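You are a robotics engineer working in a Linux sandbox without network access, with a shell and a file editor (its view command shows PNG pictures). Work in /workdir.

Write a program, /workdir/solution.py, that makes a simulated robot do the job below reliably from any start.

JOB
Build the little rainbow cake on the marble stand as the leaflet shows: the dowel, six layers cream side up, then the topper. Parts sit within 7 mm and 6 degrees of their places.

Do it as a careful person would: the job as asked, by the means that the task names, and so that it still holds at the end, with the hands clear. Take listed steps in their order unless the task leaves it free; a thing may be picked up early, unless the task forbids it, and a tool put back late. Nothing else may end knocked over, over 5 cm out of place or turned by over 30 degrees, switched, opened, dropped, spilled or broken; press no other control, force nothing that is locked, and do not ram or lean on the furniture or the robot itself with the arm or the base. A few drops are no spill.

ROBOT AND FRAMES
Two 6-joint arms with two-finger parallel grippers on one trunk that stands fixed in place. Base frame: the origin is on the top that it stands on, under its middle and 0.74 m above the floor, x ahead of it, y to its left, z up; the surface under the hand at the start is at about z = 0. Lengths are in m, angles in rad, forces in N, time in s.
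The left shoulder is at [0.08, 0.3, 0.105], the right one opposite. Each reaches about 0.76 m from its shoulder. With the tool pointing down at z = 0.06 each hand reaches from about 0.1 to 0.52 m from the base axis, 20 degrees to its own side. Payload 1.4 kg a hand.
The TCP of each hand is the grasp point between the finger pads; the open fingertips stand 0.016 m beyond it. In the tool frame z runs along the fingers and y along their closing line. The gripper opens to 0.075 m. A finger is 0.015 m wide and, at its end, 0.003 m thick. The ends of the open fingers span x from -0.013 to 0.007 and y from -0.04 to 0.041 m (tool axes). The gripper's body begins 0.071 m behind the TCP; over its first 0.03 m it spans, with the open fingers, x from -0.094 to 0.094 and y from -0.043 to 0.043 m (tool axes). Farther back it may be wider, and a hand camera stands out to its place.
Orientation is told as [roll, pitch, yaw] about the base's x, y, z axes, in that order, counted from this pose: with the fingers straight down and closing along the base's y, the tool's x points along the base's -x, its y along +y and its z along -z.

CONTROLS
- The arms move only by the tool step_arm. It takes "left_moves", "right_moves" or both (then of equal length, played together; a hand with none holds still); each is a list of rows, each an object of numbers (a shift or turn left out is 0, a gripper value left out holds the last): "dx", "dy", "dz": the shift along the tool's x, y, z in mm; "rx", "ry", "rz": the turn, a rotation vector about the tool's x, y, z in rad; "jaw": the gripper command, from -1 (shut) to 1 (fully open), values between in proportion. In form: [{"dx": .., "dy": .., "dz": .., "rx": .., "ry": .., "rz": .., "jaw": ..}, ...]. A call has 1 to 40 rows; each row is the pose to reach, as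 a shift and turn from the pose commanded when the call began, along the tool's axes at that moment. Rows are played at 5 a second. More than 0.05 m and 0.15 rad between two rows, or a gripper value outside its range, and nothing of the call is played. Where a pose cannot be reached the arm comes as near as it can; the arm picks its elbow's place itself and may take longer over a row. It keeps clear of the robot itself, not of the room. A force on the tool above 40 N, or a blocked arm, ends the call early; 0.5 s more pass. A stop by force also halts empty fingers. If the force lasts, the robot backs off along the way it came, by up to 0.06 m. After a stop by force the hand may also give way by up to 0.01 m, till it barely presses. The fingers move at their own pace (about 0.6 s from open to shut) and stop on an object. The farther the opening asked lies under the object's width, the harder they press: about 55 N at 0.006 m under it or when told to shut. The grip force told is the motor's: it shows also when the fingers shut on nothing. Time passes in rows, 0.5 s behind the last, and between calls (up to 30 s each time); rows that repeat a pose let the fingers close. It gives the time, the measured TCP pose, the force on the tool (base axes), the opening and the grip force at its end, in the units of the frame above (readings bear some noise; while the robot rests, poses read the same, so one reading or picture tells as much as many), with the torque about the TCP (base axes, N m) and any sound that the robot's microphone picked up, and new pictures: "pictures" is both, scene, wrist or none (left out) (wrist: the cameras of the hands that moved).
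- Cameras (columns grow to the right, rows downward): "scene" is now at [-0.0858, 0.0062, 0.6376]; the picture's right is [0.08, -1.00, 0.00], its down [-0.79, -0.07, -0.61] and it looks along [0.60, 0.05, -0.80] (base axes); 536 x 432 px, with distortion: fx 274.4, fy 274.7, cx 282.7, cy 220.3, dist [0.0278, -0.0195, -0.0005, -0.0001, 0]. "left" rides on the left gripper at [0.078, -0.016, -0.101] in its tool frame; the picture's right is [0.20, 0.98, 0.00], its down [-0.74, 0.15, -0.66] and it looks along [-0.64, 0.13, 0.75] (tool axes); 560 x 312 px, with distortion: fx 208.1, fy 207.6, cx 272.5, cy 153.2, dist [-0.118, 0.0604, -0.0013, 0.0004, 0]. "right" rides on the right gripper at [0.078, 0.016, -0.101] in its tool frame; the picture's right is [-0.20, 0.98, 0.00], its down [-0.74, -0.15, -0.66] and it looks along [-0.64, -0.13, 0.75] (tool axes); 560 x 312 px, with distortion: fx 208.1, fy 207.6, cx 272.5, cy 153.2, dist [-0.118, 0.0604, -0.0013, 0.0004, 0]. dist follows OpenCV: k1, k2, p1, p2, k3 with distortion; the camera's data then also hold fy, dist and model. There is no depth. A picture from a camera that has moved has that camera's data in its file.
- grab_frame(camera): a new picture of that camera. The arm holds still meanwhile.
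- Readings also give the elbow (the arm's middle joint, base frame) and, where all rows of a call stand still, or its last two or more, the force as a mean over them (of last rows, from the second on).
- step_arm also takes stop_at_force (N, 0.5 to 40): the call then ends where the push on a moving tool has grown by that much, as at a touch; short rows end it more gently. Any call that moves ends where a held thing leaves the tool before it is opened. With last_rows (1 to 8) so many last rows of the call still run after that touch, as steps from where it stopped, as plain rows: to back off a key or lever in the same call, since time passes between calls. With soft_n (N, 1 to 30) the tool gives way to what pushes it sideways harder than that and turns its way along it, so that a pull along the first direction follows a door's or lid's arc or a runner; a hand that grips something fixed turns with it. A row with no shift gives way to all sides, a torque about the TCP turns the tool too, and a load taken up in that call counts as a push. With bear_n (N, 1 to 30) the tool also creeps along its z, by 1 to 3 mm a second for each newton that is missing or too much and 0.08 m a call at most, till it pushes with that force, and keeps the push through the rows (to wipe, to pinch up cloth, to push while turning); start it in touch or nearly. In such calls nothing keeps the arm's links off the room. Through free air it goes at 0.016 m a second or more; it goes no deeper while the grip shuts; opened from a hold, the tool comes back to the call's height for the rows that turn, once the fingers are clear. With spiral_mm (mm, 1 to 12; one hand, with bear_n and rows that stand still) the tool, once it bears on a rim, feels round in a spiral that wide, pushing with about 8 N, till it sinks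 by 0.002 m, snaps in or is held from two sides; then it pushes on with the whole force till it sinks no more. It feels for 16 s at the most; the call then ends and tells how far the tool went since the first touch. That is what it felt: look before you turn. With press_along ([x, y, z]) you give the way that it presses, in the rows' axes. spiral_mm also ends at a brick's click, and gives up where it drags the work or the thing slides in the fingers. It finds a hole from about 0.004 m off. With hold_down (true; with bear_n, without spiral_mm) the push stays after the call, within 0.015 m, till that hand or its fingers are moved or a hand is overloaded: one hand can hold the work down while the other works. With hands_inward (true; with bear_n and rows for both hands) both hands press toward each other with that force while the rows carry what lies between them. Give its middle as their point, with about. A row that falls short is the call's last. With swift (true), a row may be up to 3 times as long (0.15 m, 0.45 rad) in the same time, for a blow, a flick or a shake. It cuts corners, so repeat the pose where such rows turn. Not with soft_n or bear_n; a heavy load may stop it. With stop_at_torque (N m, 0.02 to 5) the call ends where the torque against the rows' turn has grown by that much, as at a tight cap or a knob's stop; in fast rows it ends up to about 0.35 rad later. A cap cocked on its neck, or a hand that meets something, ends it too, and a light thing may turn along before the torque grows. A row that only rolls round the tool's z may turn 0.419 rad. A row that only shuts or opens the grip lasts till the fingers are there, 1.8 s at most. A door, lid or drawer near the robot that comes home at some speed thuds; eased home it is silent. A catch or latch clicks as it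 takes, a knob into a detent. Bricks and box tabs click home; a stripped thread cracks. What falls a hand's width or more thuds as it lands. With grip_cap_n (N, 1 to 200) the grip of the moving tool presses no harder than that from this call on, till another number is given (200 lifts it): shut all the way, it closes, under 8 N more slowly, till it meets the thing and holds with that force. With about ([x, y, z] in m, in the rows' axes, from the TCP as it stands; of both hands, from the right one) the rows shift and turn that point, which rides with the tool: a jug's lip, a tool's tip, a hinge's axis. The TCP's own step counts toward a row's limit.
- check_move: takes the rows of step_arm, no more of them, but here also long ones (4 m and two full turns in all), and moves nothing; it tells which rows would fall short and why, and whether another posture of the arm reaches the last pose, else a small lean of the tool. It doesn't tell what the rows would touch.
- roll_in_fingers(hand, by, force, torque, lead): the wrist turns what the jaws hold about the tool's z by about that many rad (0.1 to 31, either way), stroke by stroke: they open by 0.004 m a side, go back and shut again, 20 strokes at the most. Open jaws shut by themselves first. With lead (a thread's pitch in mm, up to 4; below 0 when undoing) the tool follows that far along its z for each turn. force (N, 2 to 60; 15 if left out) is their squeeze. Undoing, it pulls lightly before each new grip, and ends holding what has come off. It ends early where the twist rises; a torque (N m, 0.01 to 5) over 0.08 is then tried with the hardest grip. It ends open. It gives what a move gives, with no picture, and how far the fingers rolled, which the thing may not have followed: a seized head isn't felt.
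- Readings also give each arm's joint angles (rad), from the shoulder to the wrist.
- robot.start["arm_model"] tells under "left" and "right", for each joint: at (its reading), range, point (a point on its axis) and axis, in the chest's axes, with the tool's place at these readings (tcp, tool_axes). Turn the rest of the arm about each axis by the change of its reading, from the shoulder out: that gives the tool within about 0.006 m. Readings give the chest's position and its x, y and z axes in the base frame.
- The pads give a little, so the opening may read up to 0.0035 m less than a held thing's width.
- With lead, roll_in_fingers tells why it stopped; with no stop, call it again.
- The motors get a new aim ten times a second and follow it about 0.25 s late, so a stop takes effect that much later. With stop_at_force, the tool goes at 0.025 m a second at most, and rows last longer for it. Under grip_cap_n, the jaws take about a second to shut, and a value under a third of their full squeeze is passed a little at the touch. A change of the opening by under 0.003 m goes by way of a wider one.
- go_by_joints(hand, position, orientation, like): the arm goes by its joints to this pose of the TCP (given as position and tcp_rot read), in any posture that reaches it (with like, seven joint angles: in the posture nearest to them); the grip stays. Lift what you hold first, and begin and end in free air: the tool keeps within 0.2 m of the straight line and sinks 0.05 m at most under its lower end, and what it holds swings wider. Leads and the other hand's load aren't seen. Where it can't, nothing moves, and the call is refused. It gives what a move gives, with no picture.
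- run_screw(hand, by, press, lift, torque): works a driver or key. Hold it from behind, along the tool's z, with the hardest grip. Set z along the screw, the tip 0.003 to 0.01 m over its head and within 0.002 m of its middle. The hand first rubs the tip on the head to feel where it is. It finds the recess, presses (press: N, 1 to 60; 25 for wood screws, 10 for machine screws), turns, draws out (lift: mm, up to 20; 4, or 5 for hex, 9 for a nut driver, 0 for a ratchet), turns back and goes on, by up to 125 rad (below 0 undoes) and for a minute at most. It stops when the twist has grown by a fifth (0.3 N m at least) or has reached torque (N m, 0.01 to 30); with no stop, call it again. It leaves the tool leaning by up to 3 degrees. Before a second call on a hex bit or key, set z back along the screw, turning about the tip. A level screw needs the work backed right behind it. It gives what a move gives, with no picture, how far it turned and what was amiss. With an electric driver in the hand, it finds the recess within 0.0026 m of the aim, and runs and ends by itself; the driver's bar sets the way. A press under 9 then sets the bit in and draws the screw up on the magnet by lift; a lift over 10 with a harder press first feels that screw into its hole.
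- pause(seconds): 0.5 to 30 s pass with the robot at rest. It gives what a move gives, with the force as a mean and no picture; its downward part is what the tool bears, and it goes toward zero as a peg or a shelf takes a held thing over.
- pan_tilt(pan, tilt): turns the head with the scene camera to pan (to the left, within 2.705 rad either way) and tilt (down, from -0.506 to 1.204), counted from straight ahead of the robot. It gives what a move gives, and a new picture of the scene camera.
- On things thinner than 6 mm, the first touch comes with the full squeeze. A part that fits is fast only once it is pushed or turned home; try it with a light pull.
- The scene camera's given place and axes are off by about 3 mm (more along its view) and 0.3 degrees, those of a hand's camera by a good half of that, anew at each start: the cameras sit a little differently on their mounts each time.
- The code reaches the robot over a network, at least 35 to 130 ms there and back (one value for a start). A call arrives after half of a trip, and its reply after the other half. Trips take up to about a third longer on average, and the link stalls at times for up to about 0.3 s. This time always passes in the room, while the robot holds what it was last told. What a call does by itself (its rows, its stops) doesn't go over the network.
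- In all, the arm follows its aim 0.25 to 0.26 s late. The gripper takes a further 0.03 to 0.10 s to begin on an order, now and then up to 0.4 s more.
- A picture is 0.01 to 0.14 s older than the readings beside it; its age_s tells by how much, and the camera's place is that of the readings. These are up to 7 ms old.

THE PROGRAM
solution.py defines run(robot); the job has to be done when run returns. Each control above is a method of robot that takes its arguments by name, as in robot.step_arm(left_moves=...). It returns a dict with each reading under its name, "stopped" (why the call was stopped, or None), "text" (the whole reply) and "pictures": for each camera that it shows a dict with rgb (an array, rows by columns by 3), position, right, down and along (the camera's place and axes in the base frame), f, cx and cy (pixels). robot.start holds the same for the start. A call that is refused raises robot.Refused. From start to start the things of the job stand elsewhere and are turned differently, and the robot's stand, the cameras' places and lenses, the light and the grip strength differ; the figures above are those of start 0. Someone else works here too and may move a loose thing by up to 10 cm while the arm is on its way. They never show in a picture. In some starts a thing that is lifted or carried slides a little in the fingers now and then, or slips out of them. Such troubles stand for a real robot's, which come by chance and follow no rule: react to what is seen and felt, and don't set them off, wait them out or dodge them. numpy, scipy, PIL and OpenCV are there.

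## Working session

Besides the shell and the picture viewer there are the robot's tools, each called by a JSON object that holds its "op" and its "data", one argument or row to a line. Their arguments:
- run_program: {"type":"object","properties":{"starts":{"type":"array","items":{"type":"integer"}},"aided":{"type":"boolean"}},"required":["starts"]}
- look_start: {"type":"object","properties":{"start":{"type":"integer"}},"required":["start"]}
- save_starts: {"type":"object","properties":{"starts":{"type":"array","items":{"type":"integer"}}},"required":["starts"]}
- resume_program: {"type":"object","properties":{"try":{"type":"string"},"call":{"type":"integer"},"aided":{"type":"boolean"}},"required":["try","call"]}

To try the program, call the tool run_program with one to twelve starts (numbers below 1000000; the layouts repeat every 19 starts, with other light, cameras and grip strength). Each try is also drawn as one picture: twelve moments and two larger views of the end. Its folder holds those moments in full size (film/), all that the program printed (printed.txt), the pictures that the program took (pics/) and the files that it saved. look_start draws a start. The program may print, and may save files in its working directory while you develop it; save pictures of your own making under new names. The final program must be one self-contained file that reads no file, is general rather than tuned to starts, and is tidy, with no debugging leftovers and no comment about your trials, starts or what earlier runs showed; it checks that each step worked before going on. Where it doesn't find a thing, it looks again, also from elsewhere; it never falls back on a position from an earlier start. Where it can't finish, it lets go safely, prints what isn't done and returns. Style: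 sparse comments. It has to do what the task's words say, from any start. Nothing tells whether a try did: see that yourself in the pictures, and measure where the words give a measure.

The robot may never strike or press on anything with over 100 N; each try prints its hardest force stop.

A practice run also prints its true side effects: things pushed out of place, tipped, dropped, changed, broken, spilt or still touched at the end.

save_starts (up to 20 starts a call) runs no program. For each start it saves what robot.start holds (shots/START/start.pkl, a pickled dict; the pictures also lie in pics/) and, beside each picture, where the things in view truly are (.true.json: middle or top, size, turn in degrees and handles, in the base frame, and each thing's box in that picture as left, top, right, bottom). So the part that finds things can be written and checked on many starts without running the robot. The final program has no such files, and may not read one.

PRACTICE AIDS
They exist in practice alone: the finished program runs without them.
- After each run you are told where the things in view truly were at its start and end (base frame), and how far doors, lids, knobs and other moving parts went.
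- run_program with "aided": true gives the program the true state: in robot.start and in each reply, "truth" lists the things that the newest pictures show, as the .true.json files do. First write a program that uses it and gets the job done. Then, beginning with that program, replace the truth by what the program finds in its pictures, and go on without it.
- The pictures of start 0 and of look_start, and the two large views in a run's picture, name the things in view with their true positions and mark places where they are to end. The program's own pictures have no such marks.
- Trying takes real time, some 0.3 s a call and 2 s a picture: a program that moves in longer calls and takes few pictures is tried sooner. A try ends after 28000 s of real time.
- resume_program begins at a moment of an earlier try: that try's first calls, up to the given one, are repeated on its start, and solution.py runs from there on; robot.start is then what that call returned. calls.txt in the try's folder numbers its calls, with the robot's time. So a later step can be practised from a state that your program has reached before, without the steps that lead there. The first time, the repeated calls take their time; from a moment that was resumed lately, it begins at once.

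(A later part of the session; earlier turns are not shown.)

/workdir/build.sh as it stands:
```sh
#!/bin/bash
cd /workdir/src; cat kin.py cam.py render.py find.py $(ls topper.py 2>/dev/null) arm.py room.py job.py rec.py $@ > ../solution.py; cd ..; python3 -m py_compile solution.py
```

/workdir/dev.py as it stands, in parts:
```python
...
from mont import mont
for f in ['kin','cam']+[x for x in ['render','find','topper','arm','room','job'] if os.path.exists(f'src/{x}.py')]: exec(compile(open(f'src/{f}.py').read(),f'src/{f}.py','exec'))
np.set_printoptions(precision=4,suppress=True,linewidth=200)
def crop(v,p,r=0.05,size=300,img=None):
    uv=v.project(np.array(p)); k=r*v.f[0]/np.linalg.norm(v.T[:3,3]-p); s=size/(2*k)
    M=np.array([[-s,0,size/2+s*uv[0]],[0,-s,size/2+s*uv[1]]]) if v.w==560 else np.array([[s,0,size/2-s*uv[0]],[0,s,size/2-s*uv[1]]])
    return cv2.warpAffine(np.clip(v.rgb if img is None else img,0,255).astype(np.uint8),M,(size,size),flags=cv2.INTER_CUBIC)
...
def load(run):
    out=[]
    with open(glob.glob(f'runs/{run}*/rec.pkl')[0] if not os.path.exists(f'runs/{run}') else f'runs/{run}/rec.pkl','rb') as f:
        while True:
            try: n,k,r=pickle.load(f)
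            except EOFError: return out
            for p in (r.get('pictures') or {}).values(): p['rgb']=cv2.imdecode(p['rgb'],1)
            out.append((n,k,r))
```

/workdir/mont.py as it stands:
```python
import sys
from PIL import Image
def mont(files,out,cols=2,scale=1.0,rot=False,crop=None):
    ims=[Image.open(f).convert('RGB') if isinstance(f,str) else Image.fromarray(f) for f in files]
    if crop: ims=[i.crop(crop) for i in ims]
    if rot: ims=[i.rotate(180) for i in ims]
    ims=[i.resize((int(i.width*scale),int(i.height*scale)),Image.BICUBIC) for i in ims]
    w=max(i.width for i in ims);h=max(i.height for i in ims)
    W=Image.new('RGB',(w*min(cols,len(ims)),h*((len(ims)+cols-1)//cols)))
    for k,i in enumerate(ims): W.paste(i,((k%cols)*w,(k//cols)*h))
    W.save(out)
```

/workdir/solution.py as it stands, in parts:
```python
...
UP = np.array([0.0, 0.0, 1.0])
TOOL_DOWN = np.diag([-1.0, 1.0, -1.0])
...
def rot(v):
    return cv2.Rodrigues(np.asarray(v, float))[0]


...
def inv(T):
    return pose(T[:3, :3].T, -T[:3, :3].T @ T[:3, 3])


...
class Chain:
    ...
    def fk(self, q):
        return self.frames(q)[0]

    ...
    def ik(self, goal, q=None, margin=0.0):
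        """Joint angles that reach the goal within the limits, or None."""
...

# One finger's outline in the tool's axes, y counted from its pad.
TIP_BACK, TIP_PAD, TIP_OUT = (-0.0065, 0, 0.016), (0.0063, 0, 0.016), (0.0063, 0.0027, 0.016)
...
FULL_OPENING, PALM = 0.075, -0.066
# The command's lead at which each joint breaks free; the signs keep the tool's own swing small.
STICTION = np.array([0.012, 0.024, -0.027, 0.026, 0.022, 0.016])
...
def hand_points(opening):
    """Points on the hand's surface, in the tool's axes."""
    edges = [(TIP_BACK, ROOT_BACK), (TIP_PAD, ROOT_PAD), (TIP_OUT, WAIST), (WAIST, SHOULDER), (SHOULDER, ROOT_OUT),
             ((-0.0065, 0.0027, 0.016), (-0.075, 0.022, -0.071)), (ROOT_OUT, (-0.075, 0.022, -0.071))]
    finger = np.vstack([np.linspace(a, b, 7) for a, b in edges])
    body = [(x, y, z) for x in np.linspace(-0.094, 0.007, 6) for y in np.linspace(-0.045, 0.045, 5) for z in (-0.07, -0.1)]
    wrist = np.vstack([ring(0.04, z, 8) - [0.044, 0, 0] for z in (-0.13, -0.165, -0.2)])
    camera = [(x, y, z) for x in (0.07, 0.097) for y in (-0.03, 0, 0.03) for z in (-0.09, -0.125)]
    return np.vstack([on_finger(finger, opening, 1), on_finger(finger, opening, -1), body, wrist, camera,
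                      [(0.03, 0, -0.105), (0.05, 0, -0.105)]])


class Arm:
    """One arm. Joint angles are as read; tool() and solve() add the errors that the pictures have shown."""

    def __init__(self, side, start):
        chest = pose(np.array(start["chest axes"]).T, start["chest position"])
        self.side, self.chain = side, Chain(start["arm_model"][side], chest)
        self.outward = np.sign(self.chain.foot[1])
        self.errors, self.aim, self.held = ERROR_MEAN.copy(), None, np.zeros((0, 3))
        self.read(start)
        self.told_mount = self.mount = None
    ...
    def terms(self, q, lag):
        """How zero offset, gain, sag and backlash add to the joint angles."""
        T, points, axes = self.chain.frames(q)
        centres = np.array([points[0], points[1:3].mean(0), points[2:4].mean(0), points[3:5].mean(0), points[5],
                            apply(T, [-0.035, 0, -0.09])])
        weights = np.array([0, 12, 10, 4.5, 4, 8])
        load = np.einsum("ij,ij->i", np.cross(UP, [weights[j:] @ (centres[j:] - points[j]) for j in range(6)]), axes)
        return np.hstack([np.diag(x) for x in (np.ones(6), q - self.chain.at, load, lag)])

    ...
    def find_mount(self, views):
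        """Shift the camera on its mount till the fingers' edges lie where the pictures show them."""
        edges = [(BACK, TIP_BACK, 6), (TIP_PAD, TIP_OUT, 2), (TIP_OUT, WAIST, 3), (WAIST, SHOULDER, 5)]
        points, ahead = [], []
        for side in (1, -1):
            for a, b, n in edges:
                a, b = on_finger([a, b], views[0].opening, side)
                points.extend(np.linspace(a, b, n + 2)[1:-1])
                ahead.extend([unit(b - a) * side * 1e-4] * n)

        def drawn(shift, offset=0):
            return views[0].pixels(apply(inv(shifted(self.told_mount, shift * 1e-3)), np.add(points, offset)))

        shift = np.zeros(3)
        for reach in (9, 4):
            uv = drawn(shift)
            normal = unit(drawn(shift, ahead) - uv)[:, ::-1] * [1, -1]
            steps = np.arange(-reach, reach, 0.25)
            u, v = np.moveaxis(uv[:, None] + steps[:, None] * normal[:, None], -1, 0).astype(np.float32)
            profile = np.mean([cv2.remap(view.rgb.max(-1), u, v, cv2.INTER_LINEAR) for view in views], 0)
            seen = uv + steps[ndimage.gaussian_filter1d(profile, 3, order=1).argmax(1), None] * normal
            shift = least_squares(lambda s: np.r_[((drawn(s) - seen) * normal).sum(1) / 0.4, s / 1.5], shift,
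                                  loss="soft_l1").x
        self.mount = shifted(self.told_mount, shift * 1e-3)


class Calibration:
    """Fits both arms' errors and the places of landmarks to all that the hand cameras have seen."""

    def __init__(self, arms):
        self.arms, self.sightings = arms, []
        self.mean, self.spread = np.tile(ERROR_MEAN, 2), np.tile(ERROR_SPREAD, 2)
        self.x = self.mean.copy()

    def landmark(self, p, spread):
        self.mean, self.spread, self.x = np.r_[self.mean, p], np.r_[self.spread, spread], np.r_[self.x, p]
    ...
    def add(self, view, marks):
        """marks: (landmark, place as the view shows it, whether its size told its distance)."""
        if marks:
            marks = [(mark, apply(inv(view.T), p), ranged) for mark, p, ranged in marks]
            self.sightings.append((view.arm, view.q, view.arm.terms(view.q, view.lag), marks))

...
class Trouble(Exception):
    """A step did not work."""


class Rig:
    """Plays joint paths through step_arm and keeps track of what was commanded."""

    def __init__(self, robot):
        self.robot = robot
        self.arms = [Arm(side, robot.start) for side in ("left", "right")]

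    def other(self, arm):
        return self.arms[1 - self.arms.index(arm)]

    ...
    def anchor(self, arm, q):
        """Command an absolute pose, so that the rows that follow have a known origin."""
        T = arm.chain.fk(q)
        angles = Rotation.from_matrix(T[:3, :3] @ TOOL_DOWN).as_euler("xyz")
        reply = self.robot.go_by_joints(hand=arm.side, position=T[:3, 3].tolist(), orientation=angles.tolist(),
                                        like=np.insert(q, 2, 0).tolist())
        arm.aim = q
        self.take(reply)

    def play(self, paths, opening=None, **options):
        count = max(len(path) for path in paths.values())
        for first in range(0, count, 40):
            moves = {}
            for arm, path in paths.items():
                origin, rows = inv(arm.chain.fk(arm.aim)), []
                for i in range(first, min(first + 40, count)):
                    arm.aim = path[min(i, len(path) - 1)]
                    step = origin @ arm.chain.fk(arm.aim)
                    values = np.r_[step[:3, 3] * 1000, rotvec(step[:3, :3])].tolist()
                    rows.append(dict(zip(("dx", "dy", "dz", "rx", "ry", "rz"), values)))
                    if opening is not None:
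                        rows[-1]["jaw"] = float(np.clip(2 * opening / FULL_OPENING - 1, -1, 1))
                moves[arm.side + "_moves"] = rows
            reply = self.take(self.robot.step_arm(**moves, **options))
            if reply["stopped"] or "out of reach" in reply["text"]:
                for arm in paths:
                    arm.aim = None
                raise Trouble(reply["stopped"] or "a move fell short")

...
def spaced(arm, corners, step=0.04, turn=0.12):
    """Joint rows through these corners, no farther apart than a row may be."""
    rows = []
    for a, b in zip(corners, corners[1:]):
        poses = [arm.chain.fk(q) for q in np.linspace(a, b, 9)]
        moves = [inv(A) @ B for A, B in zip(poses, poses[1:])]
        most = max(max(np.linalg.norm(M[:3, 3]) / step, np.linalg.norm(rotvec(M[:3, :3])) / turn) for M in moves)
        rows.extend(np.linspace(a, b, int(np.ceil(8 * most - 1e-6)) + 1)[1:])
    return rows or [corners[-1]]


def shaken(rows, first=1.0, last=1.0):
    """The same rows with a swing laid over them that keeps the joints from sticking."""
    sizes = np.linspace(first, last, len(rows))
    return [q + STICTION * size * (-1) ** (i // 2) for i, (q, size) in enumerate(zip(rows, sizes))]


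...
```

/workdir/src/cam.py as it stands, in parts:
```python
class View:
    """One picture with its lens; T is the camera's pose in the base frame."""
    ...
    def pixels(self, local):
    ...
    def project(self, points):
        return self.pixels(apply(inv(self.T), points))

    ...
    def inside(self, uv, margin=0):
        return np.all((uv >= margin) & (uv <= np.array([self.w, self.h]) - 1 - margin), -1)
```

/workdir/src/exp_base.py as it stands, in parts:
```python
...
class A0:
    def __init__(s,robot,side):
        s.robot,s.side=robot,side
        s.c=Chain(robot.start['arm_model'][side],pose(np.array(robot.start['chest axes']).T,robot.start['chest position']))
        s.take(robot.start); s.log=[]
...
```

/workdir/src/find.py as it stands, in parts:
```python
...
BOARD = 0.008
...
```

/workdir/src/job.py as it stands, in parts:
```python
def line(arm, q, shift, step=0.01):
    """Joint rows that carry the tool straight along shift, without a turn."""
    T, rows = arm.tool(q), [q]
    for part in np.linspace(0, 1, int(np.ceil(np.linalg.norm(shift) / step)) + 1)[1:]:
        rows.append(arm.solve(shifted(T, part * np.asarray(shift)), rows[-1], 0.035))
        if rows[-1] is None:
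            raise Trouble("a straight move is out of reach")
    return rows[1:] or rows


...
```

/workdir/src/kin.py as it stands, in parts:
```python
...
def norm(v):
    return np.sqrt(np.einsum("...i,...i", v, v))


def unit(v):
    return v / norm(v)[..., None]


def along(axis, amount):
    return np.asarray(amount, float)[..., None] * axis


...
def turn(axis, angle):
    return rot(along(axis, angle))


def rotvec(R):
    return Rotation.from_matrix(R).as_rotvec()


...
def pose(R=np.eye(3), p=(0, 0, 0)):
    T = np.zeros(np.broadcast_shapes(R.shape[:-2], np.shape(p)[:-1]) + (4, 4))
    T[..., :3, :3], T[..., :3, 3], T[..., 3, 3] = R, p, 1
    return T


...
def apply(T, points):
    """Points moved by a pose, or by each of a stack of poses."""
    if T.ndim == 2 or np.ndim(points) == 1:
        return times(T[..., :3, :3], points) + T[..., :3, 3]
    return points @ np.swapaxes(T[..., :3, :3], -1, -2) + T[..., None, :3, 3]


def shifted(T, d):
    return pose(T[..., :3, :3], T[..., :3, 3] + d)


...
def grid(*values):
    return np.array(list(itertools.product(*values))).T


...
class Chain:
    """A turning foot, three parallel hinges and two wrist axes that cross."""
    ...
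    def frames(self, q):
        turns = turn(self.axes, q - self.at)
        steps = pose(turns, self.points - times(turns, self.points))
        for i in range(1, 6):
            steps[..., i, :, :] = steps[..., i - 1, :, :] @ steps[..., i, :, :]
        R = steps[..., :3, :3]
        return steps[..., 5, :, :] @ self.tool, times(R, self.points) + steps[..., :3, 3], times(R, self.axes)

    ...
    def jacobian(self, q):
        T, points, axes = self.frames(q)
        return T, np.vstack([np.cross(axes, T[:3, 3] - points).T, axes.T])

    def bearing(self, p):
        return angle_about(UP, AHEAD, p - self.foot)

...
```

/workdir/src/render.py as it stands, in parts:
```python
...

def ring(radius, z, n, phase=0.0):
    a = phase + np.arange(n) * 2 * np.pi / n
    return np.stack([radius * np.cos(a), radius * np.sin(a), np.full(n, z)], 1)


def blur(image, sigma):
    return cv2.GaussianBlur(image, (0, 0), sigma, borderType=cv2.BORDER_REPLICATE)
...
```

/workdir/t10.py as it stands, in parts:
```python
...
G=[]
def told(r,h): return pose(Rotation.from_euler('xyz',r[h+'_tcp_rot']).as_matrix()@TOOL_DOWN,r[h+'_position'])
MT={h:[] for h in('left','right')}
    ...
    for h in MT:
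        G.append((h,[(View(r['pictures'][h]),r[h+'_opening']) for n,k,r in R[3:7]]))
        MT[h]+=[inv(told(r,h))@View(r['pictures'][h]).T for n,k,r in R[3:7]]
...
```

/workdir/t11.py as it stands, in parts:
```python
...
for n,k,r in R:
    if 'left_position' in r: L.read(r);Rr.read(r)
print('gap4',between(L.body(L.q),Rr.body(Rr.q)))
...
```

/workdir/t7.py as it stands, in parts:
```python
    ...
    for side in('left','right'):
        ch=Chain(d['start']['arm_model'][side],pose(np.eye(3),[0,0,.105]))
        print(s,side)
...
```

```bash
cd /workdir && cat > src/arm.py <<'E'


# One finger's outline in the tool's axes, y counted from its pad.
TIP_BACK, TIP_PAD, TIP_OUT = (-0.0065, 0, 0.016), (0.0063, 0, 0.016), (0.0063, 0.0027, 0.016)
WAIST, SHOULDER, BACK = (0.0068, 0.0071, -0.0114), (0.0069, 0.0232, -0.05), (-0.0463, 0, -0.04)
ROOT_PAD, ROOT_OUT, ROOT_BACK = (0.007, 0, -0.071), (0.007, 0.025, -0.071), (-0.068, 0, -0.071)
WIDE, NARROW, PALM = 0.075, 0.004, -0.066
# The command's lead at which each joint breaks free; the signs keep the tool's own swing small.
STICTION = np.array([0.012, 0.024, -0.027, 0.026, 0.022, 0.016])
WEIGHTS = np.array([0, 0, 11, 7, 2.5, 4, 8])
LEVERS = (np.triu(np.tile(WEIGHTS, (7, 1))) - np.diag(np.cumsum(WEIGHTS[::-1])[::-1]))[:6]
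ERROR_MEAN = np.r_[np.zeros(18), [-0.004, -0.001, -0.001, -0.004, -0.004, -0.005], np.zeros(6)]
ERROR_SPREAD = np.repeat([0.05, 0.05, 0.02, 0.02, 0.008, 0.008, 0.002, 0.002, 0.001, 0.004], 3)


def on_finger(points, opening, side):
    return (np.array(points) + [0, opening / 2, 0]) * [1, side, 1]


def hand_points(opening):
    """Points on the hand's surface, in the tool's axes."""
    edges = [(TIP_BACK, ROOT_BACK), (TIP_PAD, ROOT_PAD), (TIP_OUT, WAIST), (WAIST, SHOULDER), (SHOULDER, ROOT_OUT),
             ((-0.0065, 0.0027, 0.016), (-0.075, 0.022, -0.071)), (ROOT_OUT, (-0.075, 0.022, -0.071))]
    finger = np.vstack([np.linspace(a, b, 1 + int(norm(np.subtract(a, b)) / 0.016), False) for a, b in edges])
    body = grid(np.linspace(-0.094, 0.007, 5), np.linspace(-0.045, 0.045, 4), (-0.07, -0.1)).T
    wrist = np.vstack([ring(0.04, z, 8) - [0.044, 0, 0] for z in (-0.13, -0.165, -0.2)])
    camera = np.vstack([grid((0.07, 0.097), (-0.03, 0, 0.03), (-0.09, -0.125)).T, grid((0.03, 0.05), [0], [-0.105]).T])
    return np.vstack([on_finger(finger, opening, 1), on_finger(finger, opening, -1), body, wrist, camera])


class Arm:
    """One arm. Joint angles are as read; tool() and solve() add the errors that the pictures have shown."""

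    def __init__(self, side, start):
        chest = pose(np.array(start["chest axes"]).T, start["chest position"])
        self.side, self.chain = side, Chain(start["arm_model"][side], chest)
        self.errors, self.aim, self.load = ERROR_MEAN.copy(), None, np.zeros((0, 3))
        self.read(start)
        self.lens = View(start["pictures"][side])
        self.told_mount = self.mount = inv(self.chain.fk(self.q)) @ self.lens.told
        self.droop = np.array([0, 0.0025, 0.0025, 0, 0, 0])

    def read(self, reply):
        axes = Rotation.from_euler("xyz", reply[self.side + "_tcp_rot"]).as_matrix() @ TOOL_DOWN
        self.q = self.chain.ik(pose(axes, reply[self.side + "_position"]))
        self.opening = reply[self.side + "_opening"]
        self.lag = np.zeros(6) if self.aim is None else np.clip((self.aim - self.q) / np.abs(0.6 * STICTION), -1, 1)

    def terms(self, q, lag=0.0):
        """How zero offset, gain, sag and backlash add to the joint angles."""
        T, points, axes = self.chain.frames(q)
        masses = np.concatenate([points, apply(T, [-0.035, 0, -0.09])[..., None, :]], -2)
        torque = (np.cross(UP, LEVERS @ masses) * axes).sum(-1)
        return np.stack(np.broadcast_arrays(1.0, q - self.chain.at, torque, lag), -2)

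    def slack(self, terms):
        return (terms * self.errors[:24].reshape(4, 6)).sum(-2)

    def twist(self):
        return pose(rot(self.errors[27:]), self.errors[24:27])

    def tool(self, q=None):
        q, lag = (self.q, self.lag) if q is None else (q, 0.0)
        return self.chain.fk(q + self.slack(self.terms(q, lag))) @ self.twist()

    def solve(self, T, margin=0.07):
        """Joint angles for a pose or a stack of them; NaN where they are out of reach."""
        q = true = self.chain.ik(T @ inv(self.twist()))
        for _ in range(3):
            q = true - self.slack(self.terms(q))
        return np.where(self.leeway(q).min(-1, keepdims=True) > margin, q, np.nan)

    def leeway(self, q):
        return np.minimum(q - np.maximum(self.chain.low, [-1.6, -1.3, 0.3, -2, 0.25, -3]),
                          np.minimum(self.chain.high, [2.0, 2, 2.8, 2, 2.9, 3]) - q)

    def strain(self, q):
        tight = np.maximum(1 - self.leeway(q) / [0.3, 0.3, 0.6, 0.3, 0.3, 0.3], 0)
        return (tight ** 2).sum(-1) + 0.6 * (q[..., 4] - np.pi / 2) ** 2 + 0.2 * q[..., 5] ** 2

    def body(self, q, opening=None):
        """Points on the hand, its load and the links, in the base frame."""
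        joints = self.chain.frames(q)[1]
        spine = np.concatenate([np.linspace(joints[..., i, :], joints[..., i + 1, :], 5, axis=-2) for i in (1, 2)], -2)
        links = (spine[..., None, :] + 0.04 * np.vstack([np.eye(3), -np.eye(3)])).reshape(q.shape[:-1] + (60, 3))
        hand = np.vstack([hand_points(self.opening if opening is None else opening), self.load])
        return np.concatenate([apply(self.tool(q), hand), links], -2)

    def own_mask(self, opening):
        mask = np.zeros((self.lens.h, self.lens.w), np.uint8)
        pieces = [[TIP_BACK, TIP_PAD, TIP_OUT, WAIST, ROOT_PAD, ROOT_BACK], [WAIST, SHOULDER, ROOT_OUT, ROOT_PAD, BACK]]
        pieces = [on_finger(p, opening, side) for p in pieces for side in (1, -1)]
        for piece in pieces + [grid((0.007, -0.07), (-0.05, 0.05), (PALM, -0.1)).T]:
            corners = self.lens.pixels(apply(inv(self.mount), piece)).round().astype(np.int32)
            cv2.fillConvexPoly(mask, cv2.convexHull(corners), 1)
        return cv2.dilate(mask, np.ones((5, 5))) > 0

    def view(self, picture):
        view = View(picture)
        self.q = self.chain.ik(view.told @ inv(self.told_mount))
        view.arm, view.q, view.lag, view.opening = self, self.q, self.lag, self.opening
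        view.T = self.tool() @ self.mount
        view.robot |= self.own_mask(self.opening)
        return view

    def find_mount(self, views):
        """Shift the camera on its mount till the fingers' edges lie where the pictures show them."""
        edges = [(BACK, TIP_BACK, 6), (TIP_PAD, TIP_OUT, 2), (TIP_OUT, WAIST, 3), (WAIST, SHOULDER, 5)]
        points, ahead = [], []
        for side in (1, -1):
            for a, b, n in edges:
                a, b = on_finger([a, b], views[0].opening, side)
                points.extend(np.linspace(a, b, n + 2)[1:-1])
                ahead.extend([unit(b - a) * side * 1e-4] * n)

        def drawn(shift, offset=0):
            return self.lens.pixels(apply(inv(shifted(self.told_mount, shift * 1e-3)), np.add(points, offset)))

        shift = np.zeros(3)
        for reach in (9, 4):
            uv = drawn(shift)
            normal = unit(drawn(shift, ahead) - uv)[:, ::-1] * [1, -1]
            steps = np.arange(-reach, reach, 0.25)
            u, v = np.moveaxis(uv[:, None] + steps[:, None] * normal[:, None], -1, 0).astype(np.float32)
            profile = np.mean([cv2.remap(view.rgb.max(-1), u, v, cv2.INTER_LINEAR) for view in views], 0)
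            seen = uv + steps[ndimage.gaussian_filter1d(profile, 3, order=1).argmax(1), None] * normal
            shift = least_squares(lambda s: np.r_[((drawn(s) - seen) * normal).sum(1) / 0.4, s / 1.5], shift,
                                  loss="soft_l1").x
        self.mount = shifted(self.told_mount, shift * 1e-3)


class Calibration:
    """Fits both arms' errors and the places of landmarks to all that the hand cameras have seen."""

    def __init__(self, arms):
        self.arms, self.sightings = arms, []
        self.mean, self.spread = np.tile(ERROR_MEAN, 2), np.tile(ERROR_SPREAD, 2)
        self.x = self.mean.copy()

    def landmark(self, p, spread):
        self.mean, self.spread, self.x = np.r_[self.mean, p], np.r_[self.spread, spread], np.r_[self.x, p]
        return slice(len(self.x) - 3, len(self.x))

    def add(self, view, marks):
        """marks: (landmark, place as the view shows it, whether its size told its distance)."""
        if marks:
            marks = [(mark, apply(inv(view.T), p), ranged) for mark, p, ranged in marks]
            self.sightings.append((view.arm, view.q, view.arm.terms(view.q, view.lag), marks))

    def solve(self, tolerances=(20, 8, 4, 4)):
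        for tolerance in tolerances:
            H = np.diag(self.spread ** -2)
            g = H @ (self.mean - self.x)
            for arm, q, terms, marks in self.sightings:
                T, joints = arm.chain.jacobian(q + arm.slack(terms))
                camera, first = T @ arm.twist() @ arm.mount, 30 * self.arms.index(arm)
                effects = np.c_[np.tile(joints, 4) * terms.ravel(), np.kron(np.eye(2), T[:3, :3])]
                J, miss, play = np.zeros((3 * len(marks), len(self.x))), [], []
                for rows, (mark, local, ranged) in zip(np.split(J, len(marks)), marks):
                    far, ray = norm(local), unit(camera[:3, :3] @ local)
                    depth = np.outer(ray, ray)
                    W = (np.eye(3) - depth) / (0.002 * far) + ranged * depth / (0.025 * far ** 2 + 0.005 * far)
                    p = apply(camera, local if ranged else unit(local) * norm(self.x[mark] - camera[:3, 3]))
                    W /= np.sqrt(1 + (norm(W @ (self.x[mark] - p)) / tolerance) ** 2)
                    moved = W @ np.c_[np.eye(3), np.cross(p - T[:3, 3], np.eye(3))]
                    rows[:, first:first + 30], rows[:, mark] = moved @ effects, -W
                    miss.extend(W @ (self.x[mark] - p))
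                    play.extend(moved @ joints * 0.0015)
                weighted = J.T @ np.linalg.inv(np.eye(len(J)) + np.dot(play, np.transpose(play)))
                H, g = H + weighted @ J, g + weighted @ miss
            self.x = self.x + np.linalg.solve(H, g)
            self.arms[0].errors, self.arms[1].errors = self.x[:30], self.x[30:60]


class Trouble(Exception):
    """A step did not work."""


class Rig:
    """Plays joint paths through step_arm and keeps track of what was commanded."""

    def __init__(self, robot):
        self.robot = robot
        self.arms = [Arm(side, robot.start) for side in ("left", "right")]

    def other(self, arm):
        return self.arms[1 - self.arms.index(arm)]

    def take(self, reply):
        for arm in self.arms:
            arm.read(reply)
        return reply

    def anchor(self, arm, q):
        """Command an absolute pose, so that the rows that follow have a known origin."""
        arm.aim = np.clip(q, arm.chain.low + 0.01, arm.chain.high - 0.01)
        T = arm.chain.fk(arm.aim)
        angles = Rotation.from_matrix(T[:3, :3] @ TOOL_DOWN).as_euler("xyz")
        self.take(self.robot.go_by_joints(hand=arm.side, position=T[:3, 3].tolist(), orientation=angles.tolist(),
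                                          like=np.insert(arm.aim, 2, 0).tolist()))

    def play(self, paths, opening=None):
        if any(np.isnan(path).any() for path in paths.values()):
            raise Trouble("a move is out of reach")
        count = max(len(path) for path in paths.values())
        for first in range(0, count, 40):
            moves = {}
            for arm, path in paths.items():
                path = np.take(path, np.arange(first, min(first + 40, count)), 0, mode="clip")
                steps, arm.aim = inv(arm.chain.fk(arm.aim)) @ arm.chain.fk(path), path[-1]
                jaw = {} if opening is None else {"jaw": float(np.clip(2 * opening / WIDE - 1, -1, 1))}
                moves[arm.side + "_moves"] = [dict(zip(("dx", "dy", "dz", "rx", "ry", "rz"), row), **jaw)
                                              for row in np.c_[steps[:, :3, 3] * 1000, rotvec(steps[:, :3, :3])].tolist()]
            reply = self.take(self.robot.step_arm(**moves))
            if reply["stopped"] or "out of reach" in reply["text"]:
                for arm in paths:
                    self.anchor(arm, arm.q)
                raise Trouble(reply["stopped"] or "a move fell short")

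    def move(self, arm, *paths, opening=None):
        self.play({arm: np.vstack(paths)}, opening)

    def settle(self, arm, *paths, opening=None):
        """Follow the paths, then let a dying swing leave the joints at their end despite friction."""
        rows = np.vstack(paths)
        aim = rows[-1] - arm.droop
        self.move(arm, rows[:-1], shaken([aim] * 18, 1.25, 0.45), aim, opening=opening)
        arm.droop += 0.25 * np.clip(arm.q - rows[-1], -0.003, 0.003)

    def grip(self, arm, opening):
        self.move(arm, [arm.aim] * 2, opening=opening)

    def look(self, arm):
        return arm.view(self.robot.grab_frame(camera=arm.side)["pictures"][arm.side])


def spaced(arm, corners, step=0.035, angle=0.11):
    """Joint rows through these corners, no farther apart than a row may be."""
    rows = []
    for a, b in zip(corners, corners[1:]):
        poses = arm.chain.fk(np.linspace(a, b, 9))
        moves = inv(poses[:-1]) @ poses[1:]
        most = max(norm(moves[:, :3, 3]).max() / step, norm(rotvec(moves[:, :3, :3])).max() / angle)
        rows.extend(np.linspace(a, b, int(np.ceil(8 * most - 0.02)) + 1)[1:])
    return np.array(rows[:-1] + [corners[-1]])


def line(arm, start, goal, step=0.008):
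    """Joint rows that carry the tool straight from one pose to another."""
    shift, twist = goal[:3, 3] - start[:3, 3], rotvec(goal[:3, :3] @ start[:3, :3].T)
    parts = np.linspace(0, 1, 2 + int(max(norm(shift) / step, norm(twist) / 0.03)))[1:]
    return arm.solve(pose(turn(twist, parts) @ start[:3, :3], start[:3, 3] + along(shift, parts)), 0.035)


def shaken(rows, first=1.0, last=1.0):
    """The same rows with a swing laid over them that keeps the joints from sticking."""
    sides = (-1) ** (np.arange(len(rows)) // 2)
    return np.vstack([rows + along(STICTION, np.linspace(first, last, len(rows)) * sides), rows[-1]])
E
cat > src/room.py <<'E'


def outside(gaps):
    return norm(np.maximum(gaps, 0)) + np.minimum(gaps.max(-1), 0)


def cylinder(T, radius, height):
    def distance(points):
        local = apply(inv(T), points)
        return outside(np.stack([norm(local[..., :2]) - radius, np.abs(local[..., 2] - height / 2) - height / 2], -1))
    return distance


def box(T, half):
    return lambda points: outside(np.abs(apply(inv(T), points)) - half)


def apart(points, others):
    return np.minimum(cKDTree(others.reshape(-1, 3)).query(points, distance_upper_bound=0.1)[0].min(-1), 0.1)


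def reached(q):
    return np.isfinite(q).all(-1)


class Room:
    """What stands on the table, as distance functions by name."""

    def __init__(self, rig):
        self.rig = rig
        self.things = {"trunk": cylinder(np.eye(4), 0.035, 0.7), "trunk foot": cylinder(np.eye(4), 0.058, 0.08)}

    def distance(self, points, skip=(), floor=BOARD):
        return np.min([points[..., 2] - floor] + [f(points) for name, f in self.things.items() if name not in skip], 0)

    def room_for(self, arm, q, opening):
        other, body = self.rig.other(arm), arm.body(q, opening)
        return np.minimum(self.distance(body).min(-1), apart(body, other.body(other.q)) - 0.012)

    def raised(self, arm, q, z, inward):
        T = arm.tool(q)
        out, side, _ = turn(UP, arm.chain.bearing(T[:3, 3])).T
        p = T[:3, 3] + max(z - T[2, 3], 0) * UP - inward * out
        found = arm.solve(pose(turn(-side, np.arange(0, 1.0, 0.12)) @ T[:3, :3], p), 0.03)
        return found[reached(found)][0] if reached(found).any() else q

    def route(self, arm, start, goal, opening, wanted=0.028):
        """The shortest way from start to goal that keeps clear, and by how much it fails to."""
        ends = np.array([start, goal])
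        places, rooms = arm.tool(ends)[:, :3, 3], self.room_for(arm, ends, opening)
        detours = [[self.raised(arm, q, z, inward) for inward in (0, 0.06, 0.13)] for z in (0, 0.09, 0.13, 0.17, 0.21, 0.26)
                   for q in ends]
        ways = [[start, a, b, goal] for leaving, coming in zip(detours[::2], detours[1::2]) for a in leaving for b in coming]
        lengths = norm(np.diff(arm.chain.fk(np.array(ways))[..., :3, 3], axis=1)).sum(1)
        best = None, np.inf
        for i in np.argsort(lengths):
            rows = spaced(arm, ways[i], 0.015, 0.1)
            gone = norm(arm.tool(rows)[:, None, :3, 3] - places)
            need = np.minimum(wanted, (rooms - 0.004 + 0.22 * gone).min(1))
            lack = (need - self.room_for(arm, rows, opening)).max()
            if lack < best[1]:
                best = spaced(arm, ways[i]), lack
            if lack <= 0:
                break
        return best
E
python3 - <<'E'
import re
s=open('/workdir/src/render.py').read()
s=s.replace('''def ring(radius, z, n, phase=0.0):
    a = phase + np.arange(n) * 2 * np.pi / n
    return np.stack([radius * np.cos(a), radius * np.sin(a), np.full(n, z)], 1)


''','')
open('/workdir/src/render.py','w').write(s)
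E
cat > t12.py <<'E'
exec(open('dev.py').read())
import pickle
ims=[]
for s in (8,3,14):
    d=pickle.load(open(f'runs/007_start{s}/cal.pkl','rb'))
    print(d.keys() if isinstance(d,dict) else type(d))
    for e in d['log']:
        print(s,[ (k if not isinstance(k,(dict,np.ndarray,list)) else type(k)) for k in (e if not isinstance(e,dict) else e.keys())]); break
E
python3 t12.py; ls runs/007_start8/pics | grep png | tr '\n' ' '
```

```text
dict_keys(['log', 'truth', 'scene', 'start'])
8 ['side', 'tag', 'T', 'q', 'cmd', 'pic']
dict_keys(['log', 'truth', 'scene', 'start'])
3 ['side', 'tag', 'T', 'q', 'cmd', 'pic']
dict_keys(['log', 'truth', 'scene', 'start'])
14 ['side', 'tag', 'T', 'q', 'cmd', 'pic']
000_left.png 000_right.png 000_scene.png 002_left.png 003_left.png 004_left.png 006_left.png 007_left.png 009_left.png 010_left.png 011_left.png 013_left.png 015_left.png 018_left.png 020_left.png 025_right.png 026_right.png 028_right.png 029_right.png 030_right.png 032_right.png 033_right.png 034_right.png 035_right.png 038_right.png 040_right.png 043_right.png 045_right.png 047_right.png 048_right.png 049_right.png 051_right.png 052_right.png 053_right.png 058_scene.png 
```

```bash
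cd /workdir && cat > t12.py <<'E'
exec(open('dev.py').read())
ims=[]
for s in (8,3,14):
    d=pickle.load(open(f'runs/007_start{s}/cal.pkl','rb'))
    tr=d['truth']; tr={t['name']:t for t in tr} if isinstance(tr,list) else tr
    c=np.array(tr['rainbow topper']['centre']); print(tr['rainbow topper'])
    L=[]
    for e in d['log']:
        if e['pic'] is None: continue
        v=View(e['pic']); 
        if v.inside(v.project(c),20) and apply(inv(v.T),c)[2]>0: L.append((norm(v.T[:3,3]-c),e['tag'],v))
    L.sort(key=lambda x:x[0]); print([(round(a,2),b) for a,b,v in L])
    ims+= [crop(v,c,0.05,380) for a,b,v in L[:4]]
mont(ims,'v/a.png',4)
E
sed -i "s/'arm','room','job'\]/'arm','room','parts','job']/" dev.py; sed -i 's/arm.py room.py job.py/arm.py room.py parts.py job.py/' build.sh; python3 t12.py
```

```text
{'name': 'rainbow topper', 'centre': [0.313, -0.211, 0.039], 'size': [0.05, 0.05, 0.061], 'yaw': -53.0, 'tilt': 0, 'foot_top_z': [0.008, 0.069]}
[(np.float64(0.14), 'top'), (np.float64(0.16), 'top'), (np.float64(0.17), 'top'), (np.float64(0.18), 'top'), (np.float64(0.18), 'top'), (np.float64(0.18), 'top'), (np.float64(0.18), 'top'), (np.float64(0.22), 'cal'), (np.float64(0.25), 'cal'), (np.float64(0.27), 'cal'), (np.float64(0.28), 'cal'), (np.float64(0.29), 'back'), (np.float64(0.34), 'cal'), (np.float64(0.36), 'cal'), (np.float64(0.41), 'cal'), (np.float64(0.42), 'cal'), (np.float64(0.49), 'cal'), (np.float64(0.52), 'cal')]
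{'name': 'rainbow topper', 'centre': [0.309, -0.182, 0.039], 'size': [0.05, 0.05, 0.061], 'yaw': -56.0, 'tilt': 0, 'foot_top_z': [0.008, 0.069]}
[(np.float64(0.14), 'top'), (np.float64(0.16), 'top'), (np.float64(0.17), 'top'), (np.float64(0.18), 'top'), (np.float64(0.18), 'top'), (np.float64(0.18), 'top'), (np.float64(0.18), 'top'), (np.float64(0.23), 'cal'), (np.float64(0.25), 'cal'), (np.float64(0.25), 'cal'), (np.float64(0.26), 'cal'), (np.float64(0.28), 'cal'), (np.float64(0.32), 'cal'), (np.float64(0.33), 'cal'), (np.float64(0.37), 'back'), (np.float64(0.37), 'back'), (np.float64(0.37), 'back'), (np.float64(0.39), 'cal'), (np.float64(0.4), 'cal'), (np.float64(0.47), 'cal'), (np.float64(0.49), 'cal')]
{'name': 'rainbow topper', 'centre': [0.549, -0.213, 0.02], 'size': [0.05, 0.05, 0.061], 'yaw': -76.0, 'tilt': 123, 'foot_top_z': [-0.022, 0.062]}
[(np.float64(0.38), 'cal'), (np.float64(0.4), 'cal'), (np.float64(0.42), 'cal'), (np.float64(0.46), 'cal'), (np.float64(0.48), 'cal'), (np.float64(0.48), 'cal'), (np.float64(0.49), 'cal'), (np.float64(0.49), 'back'), (np.float64(0.49), 'back'), (np.float64(0.5), 'back'), (np.float64(0.53), 'cal'), (np.float64(0.55), 'cal'), (np.float64(0.56), 'cal'), (np.float64(0.57), 'cal'), (np.float64(0.6), 'cal'), (np.float64(0.63), 'cal'), (np.float64(0.66), 'cal')]
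```

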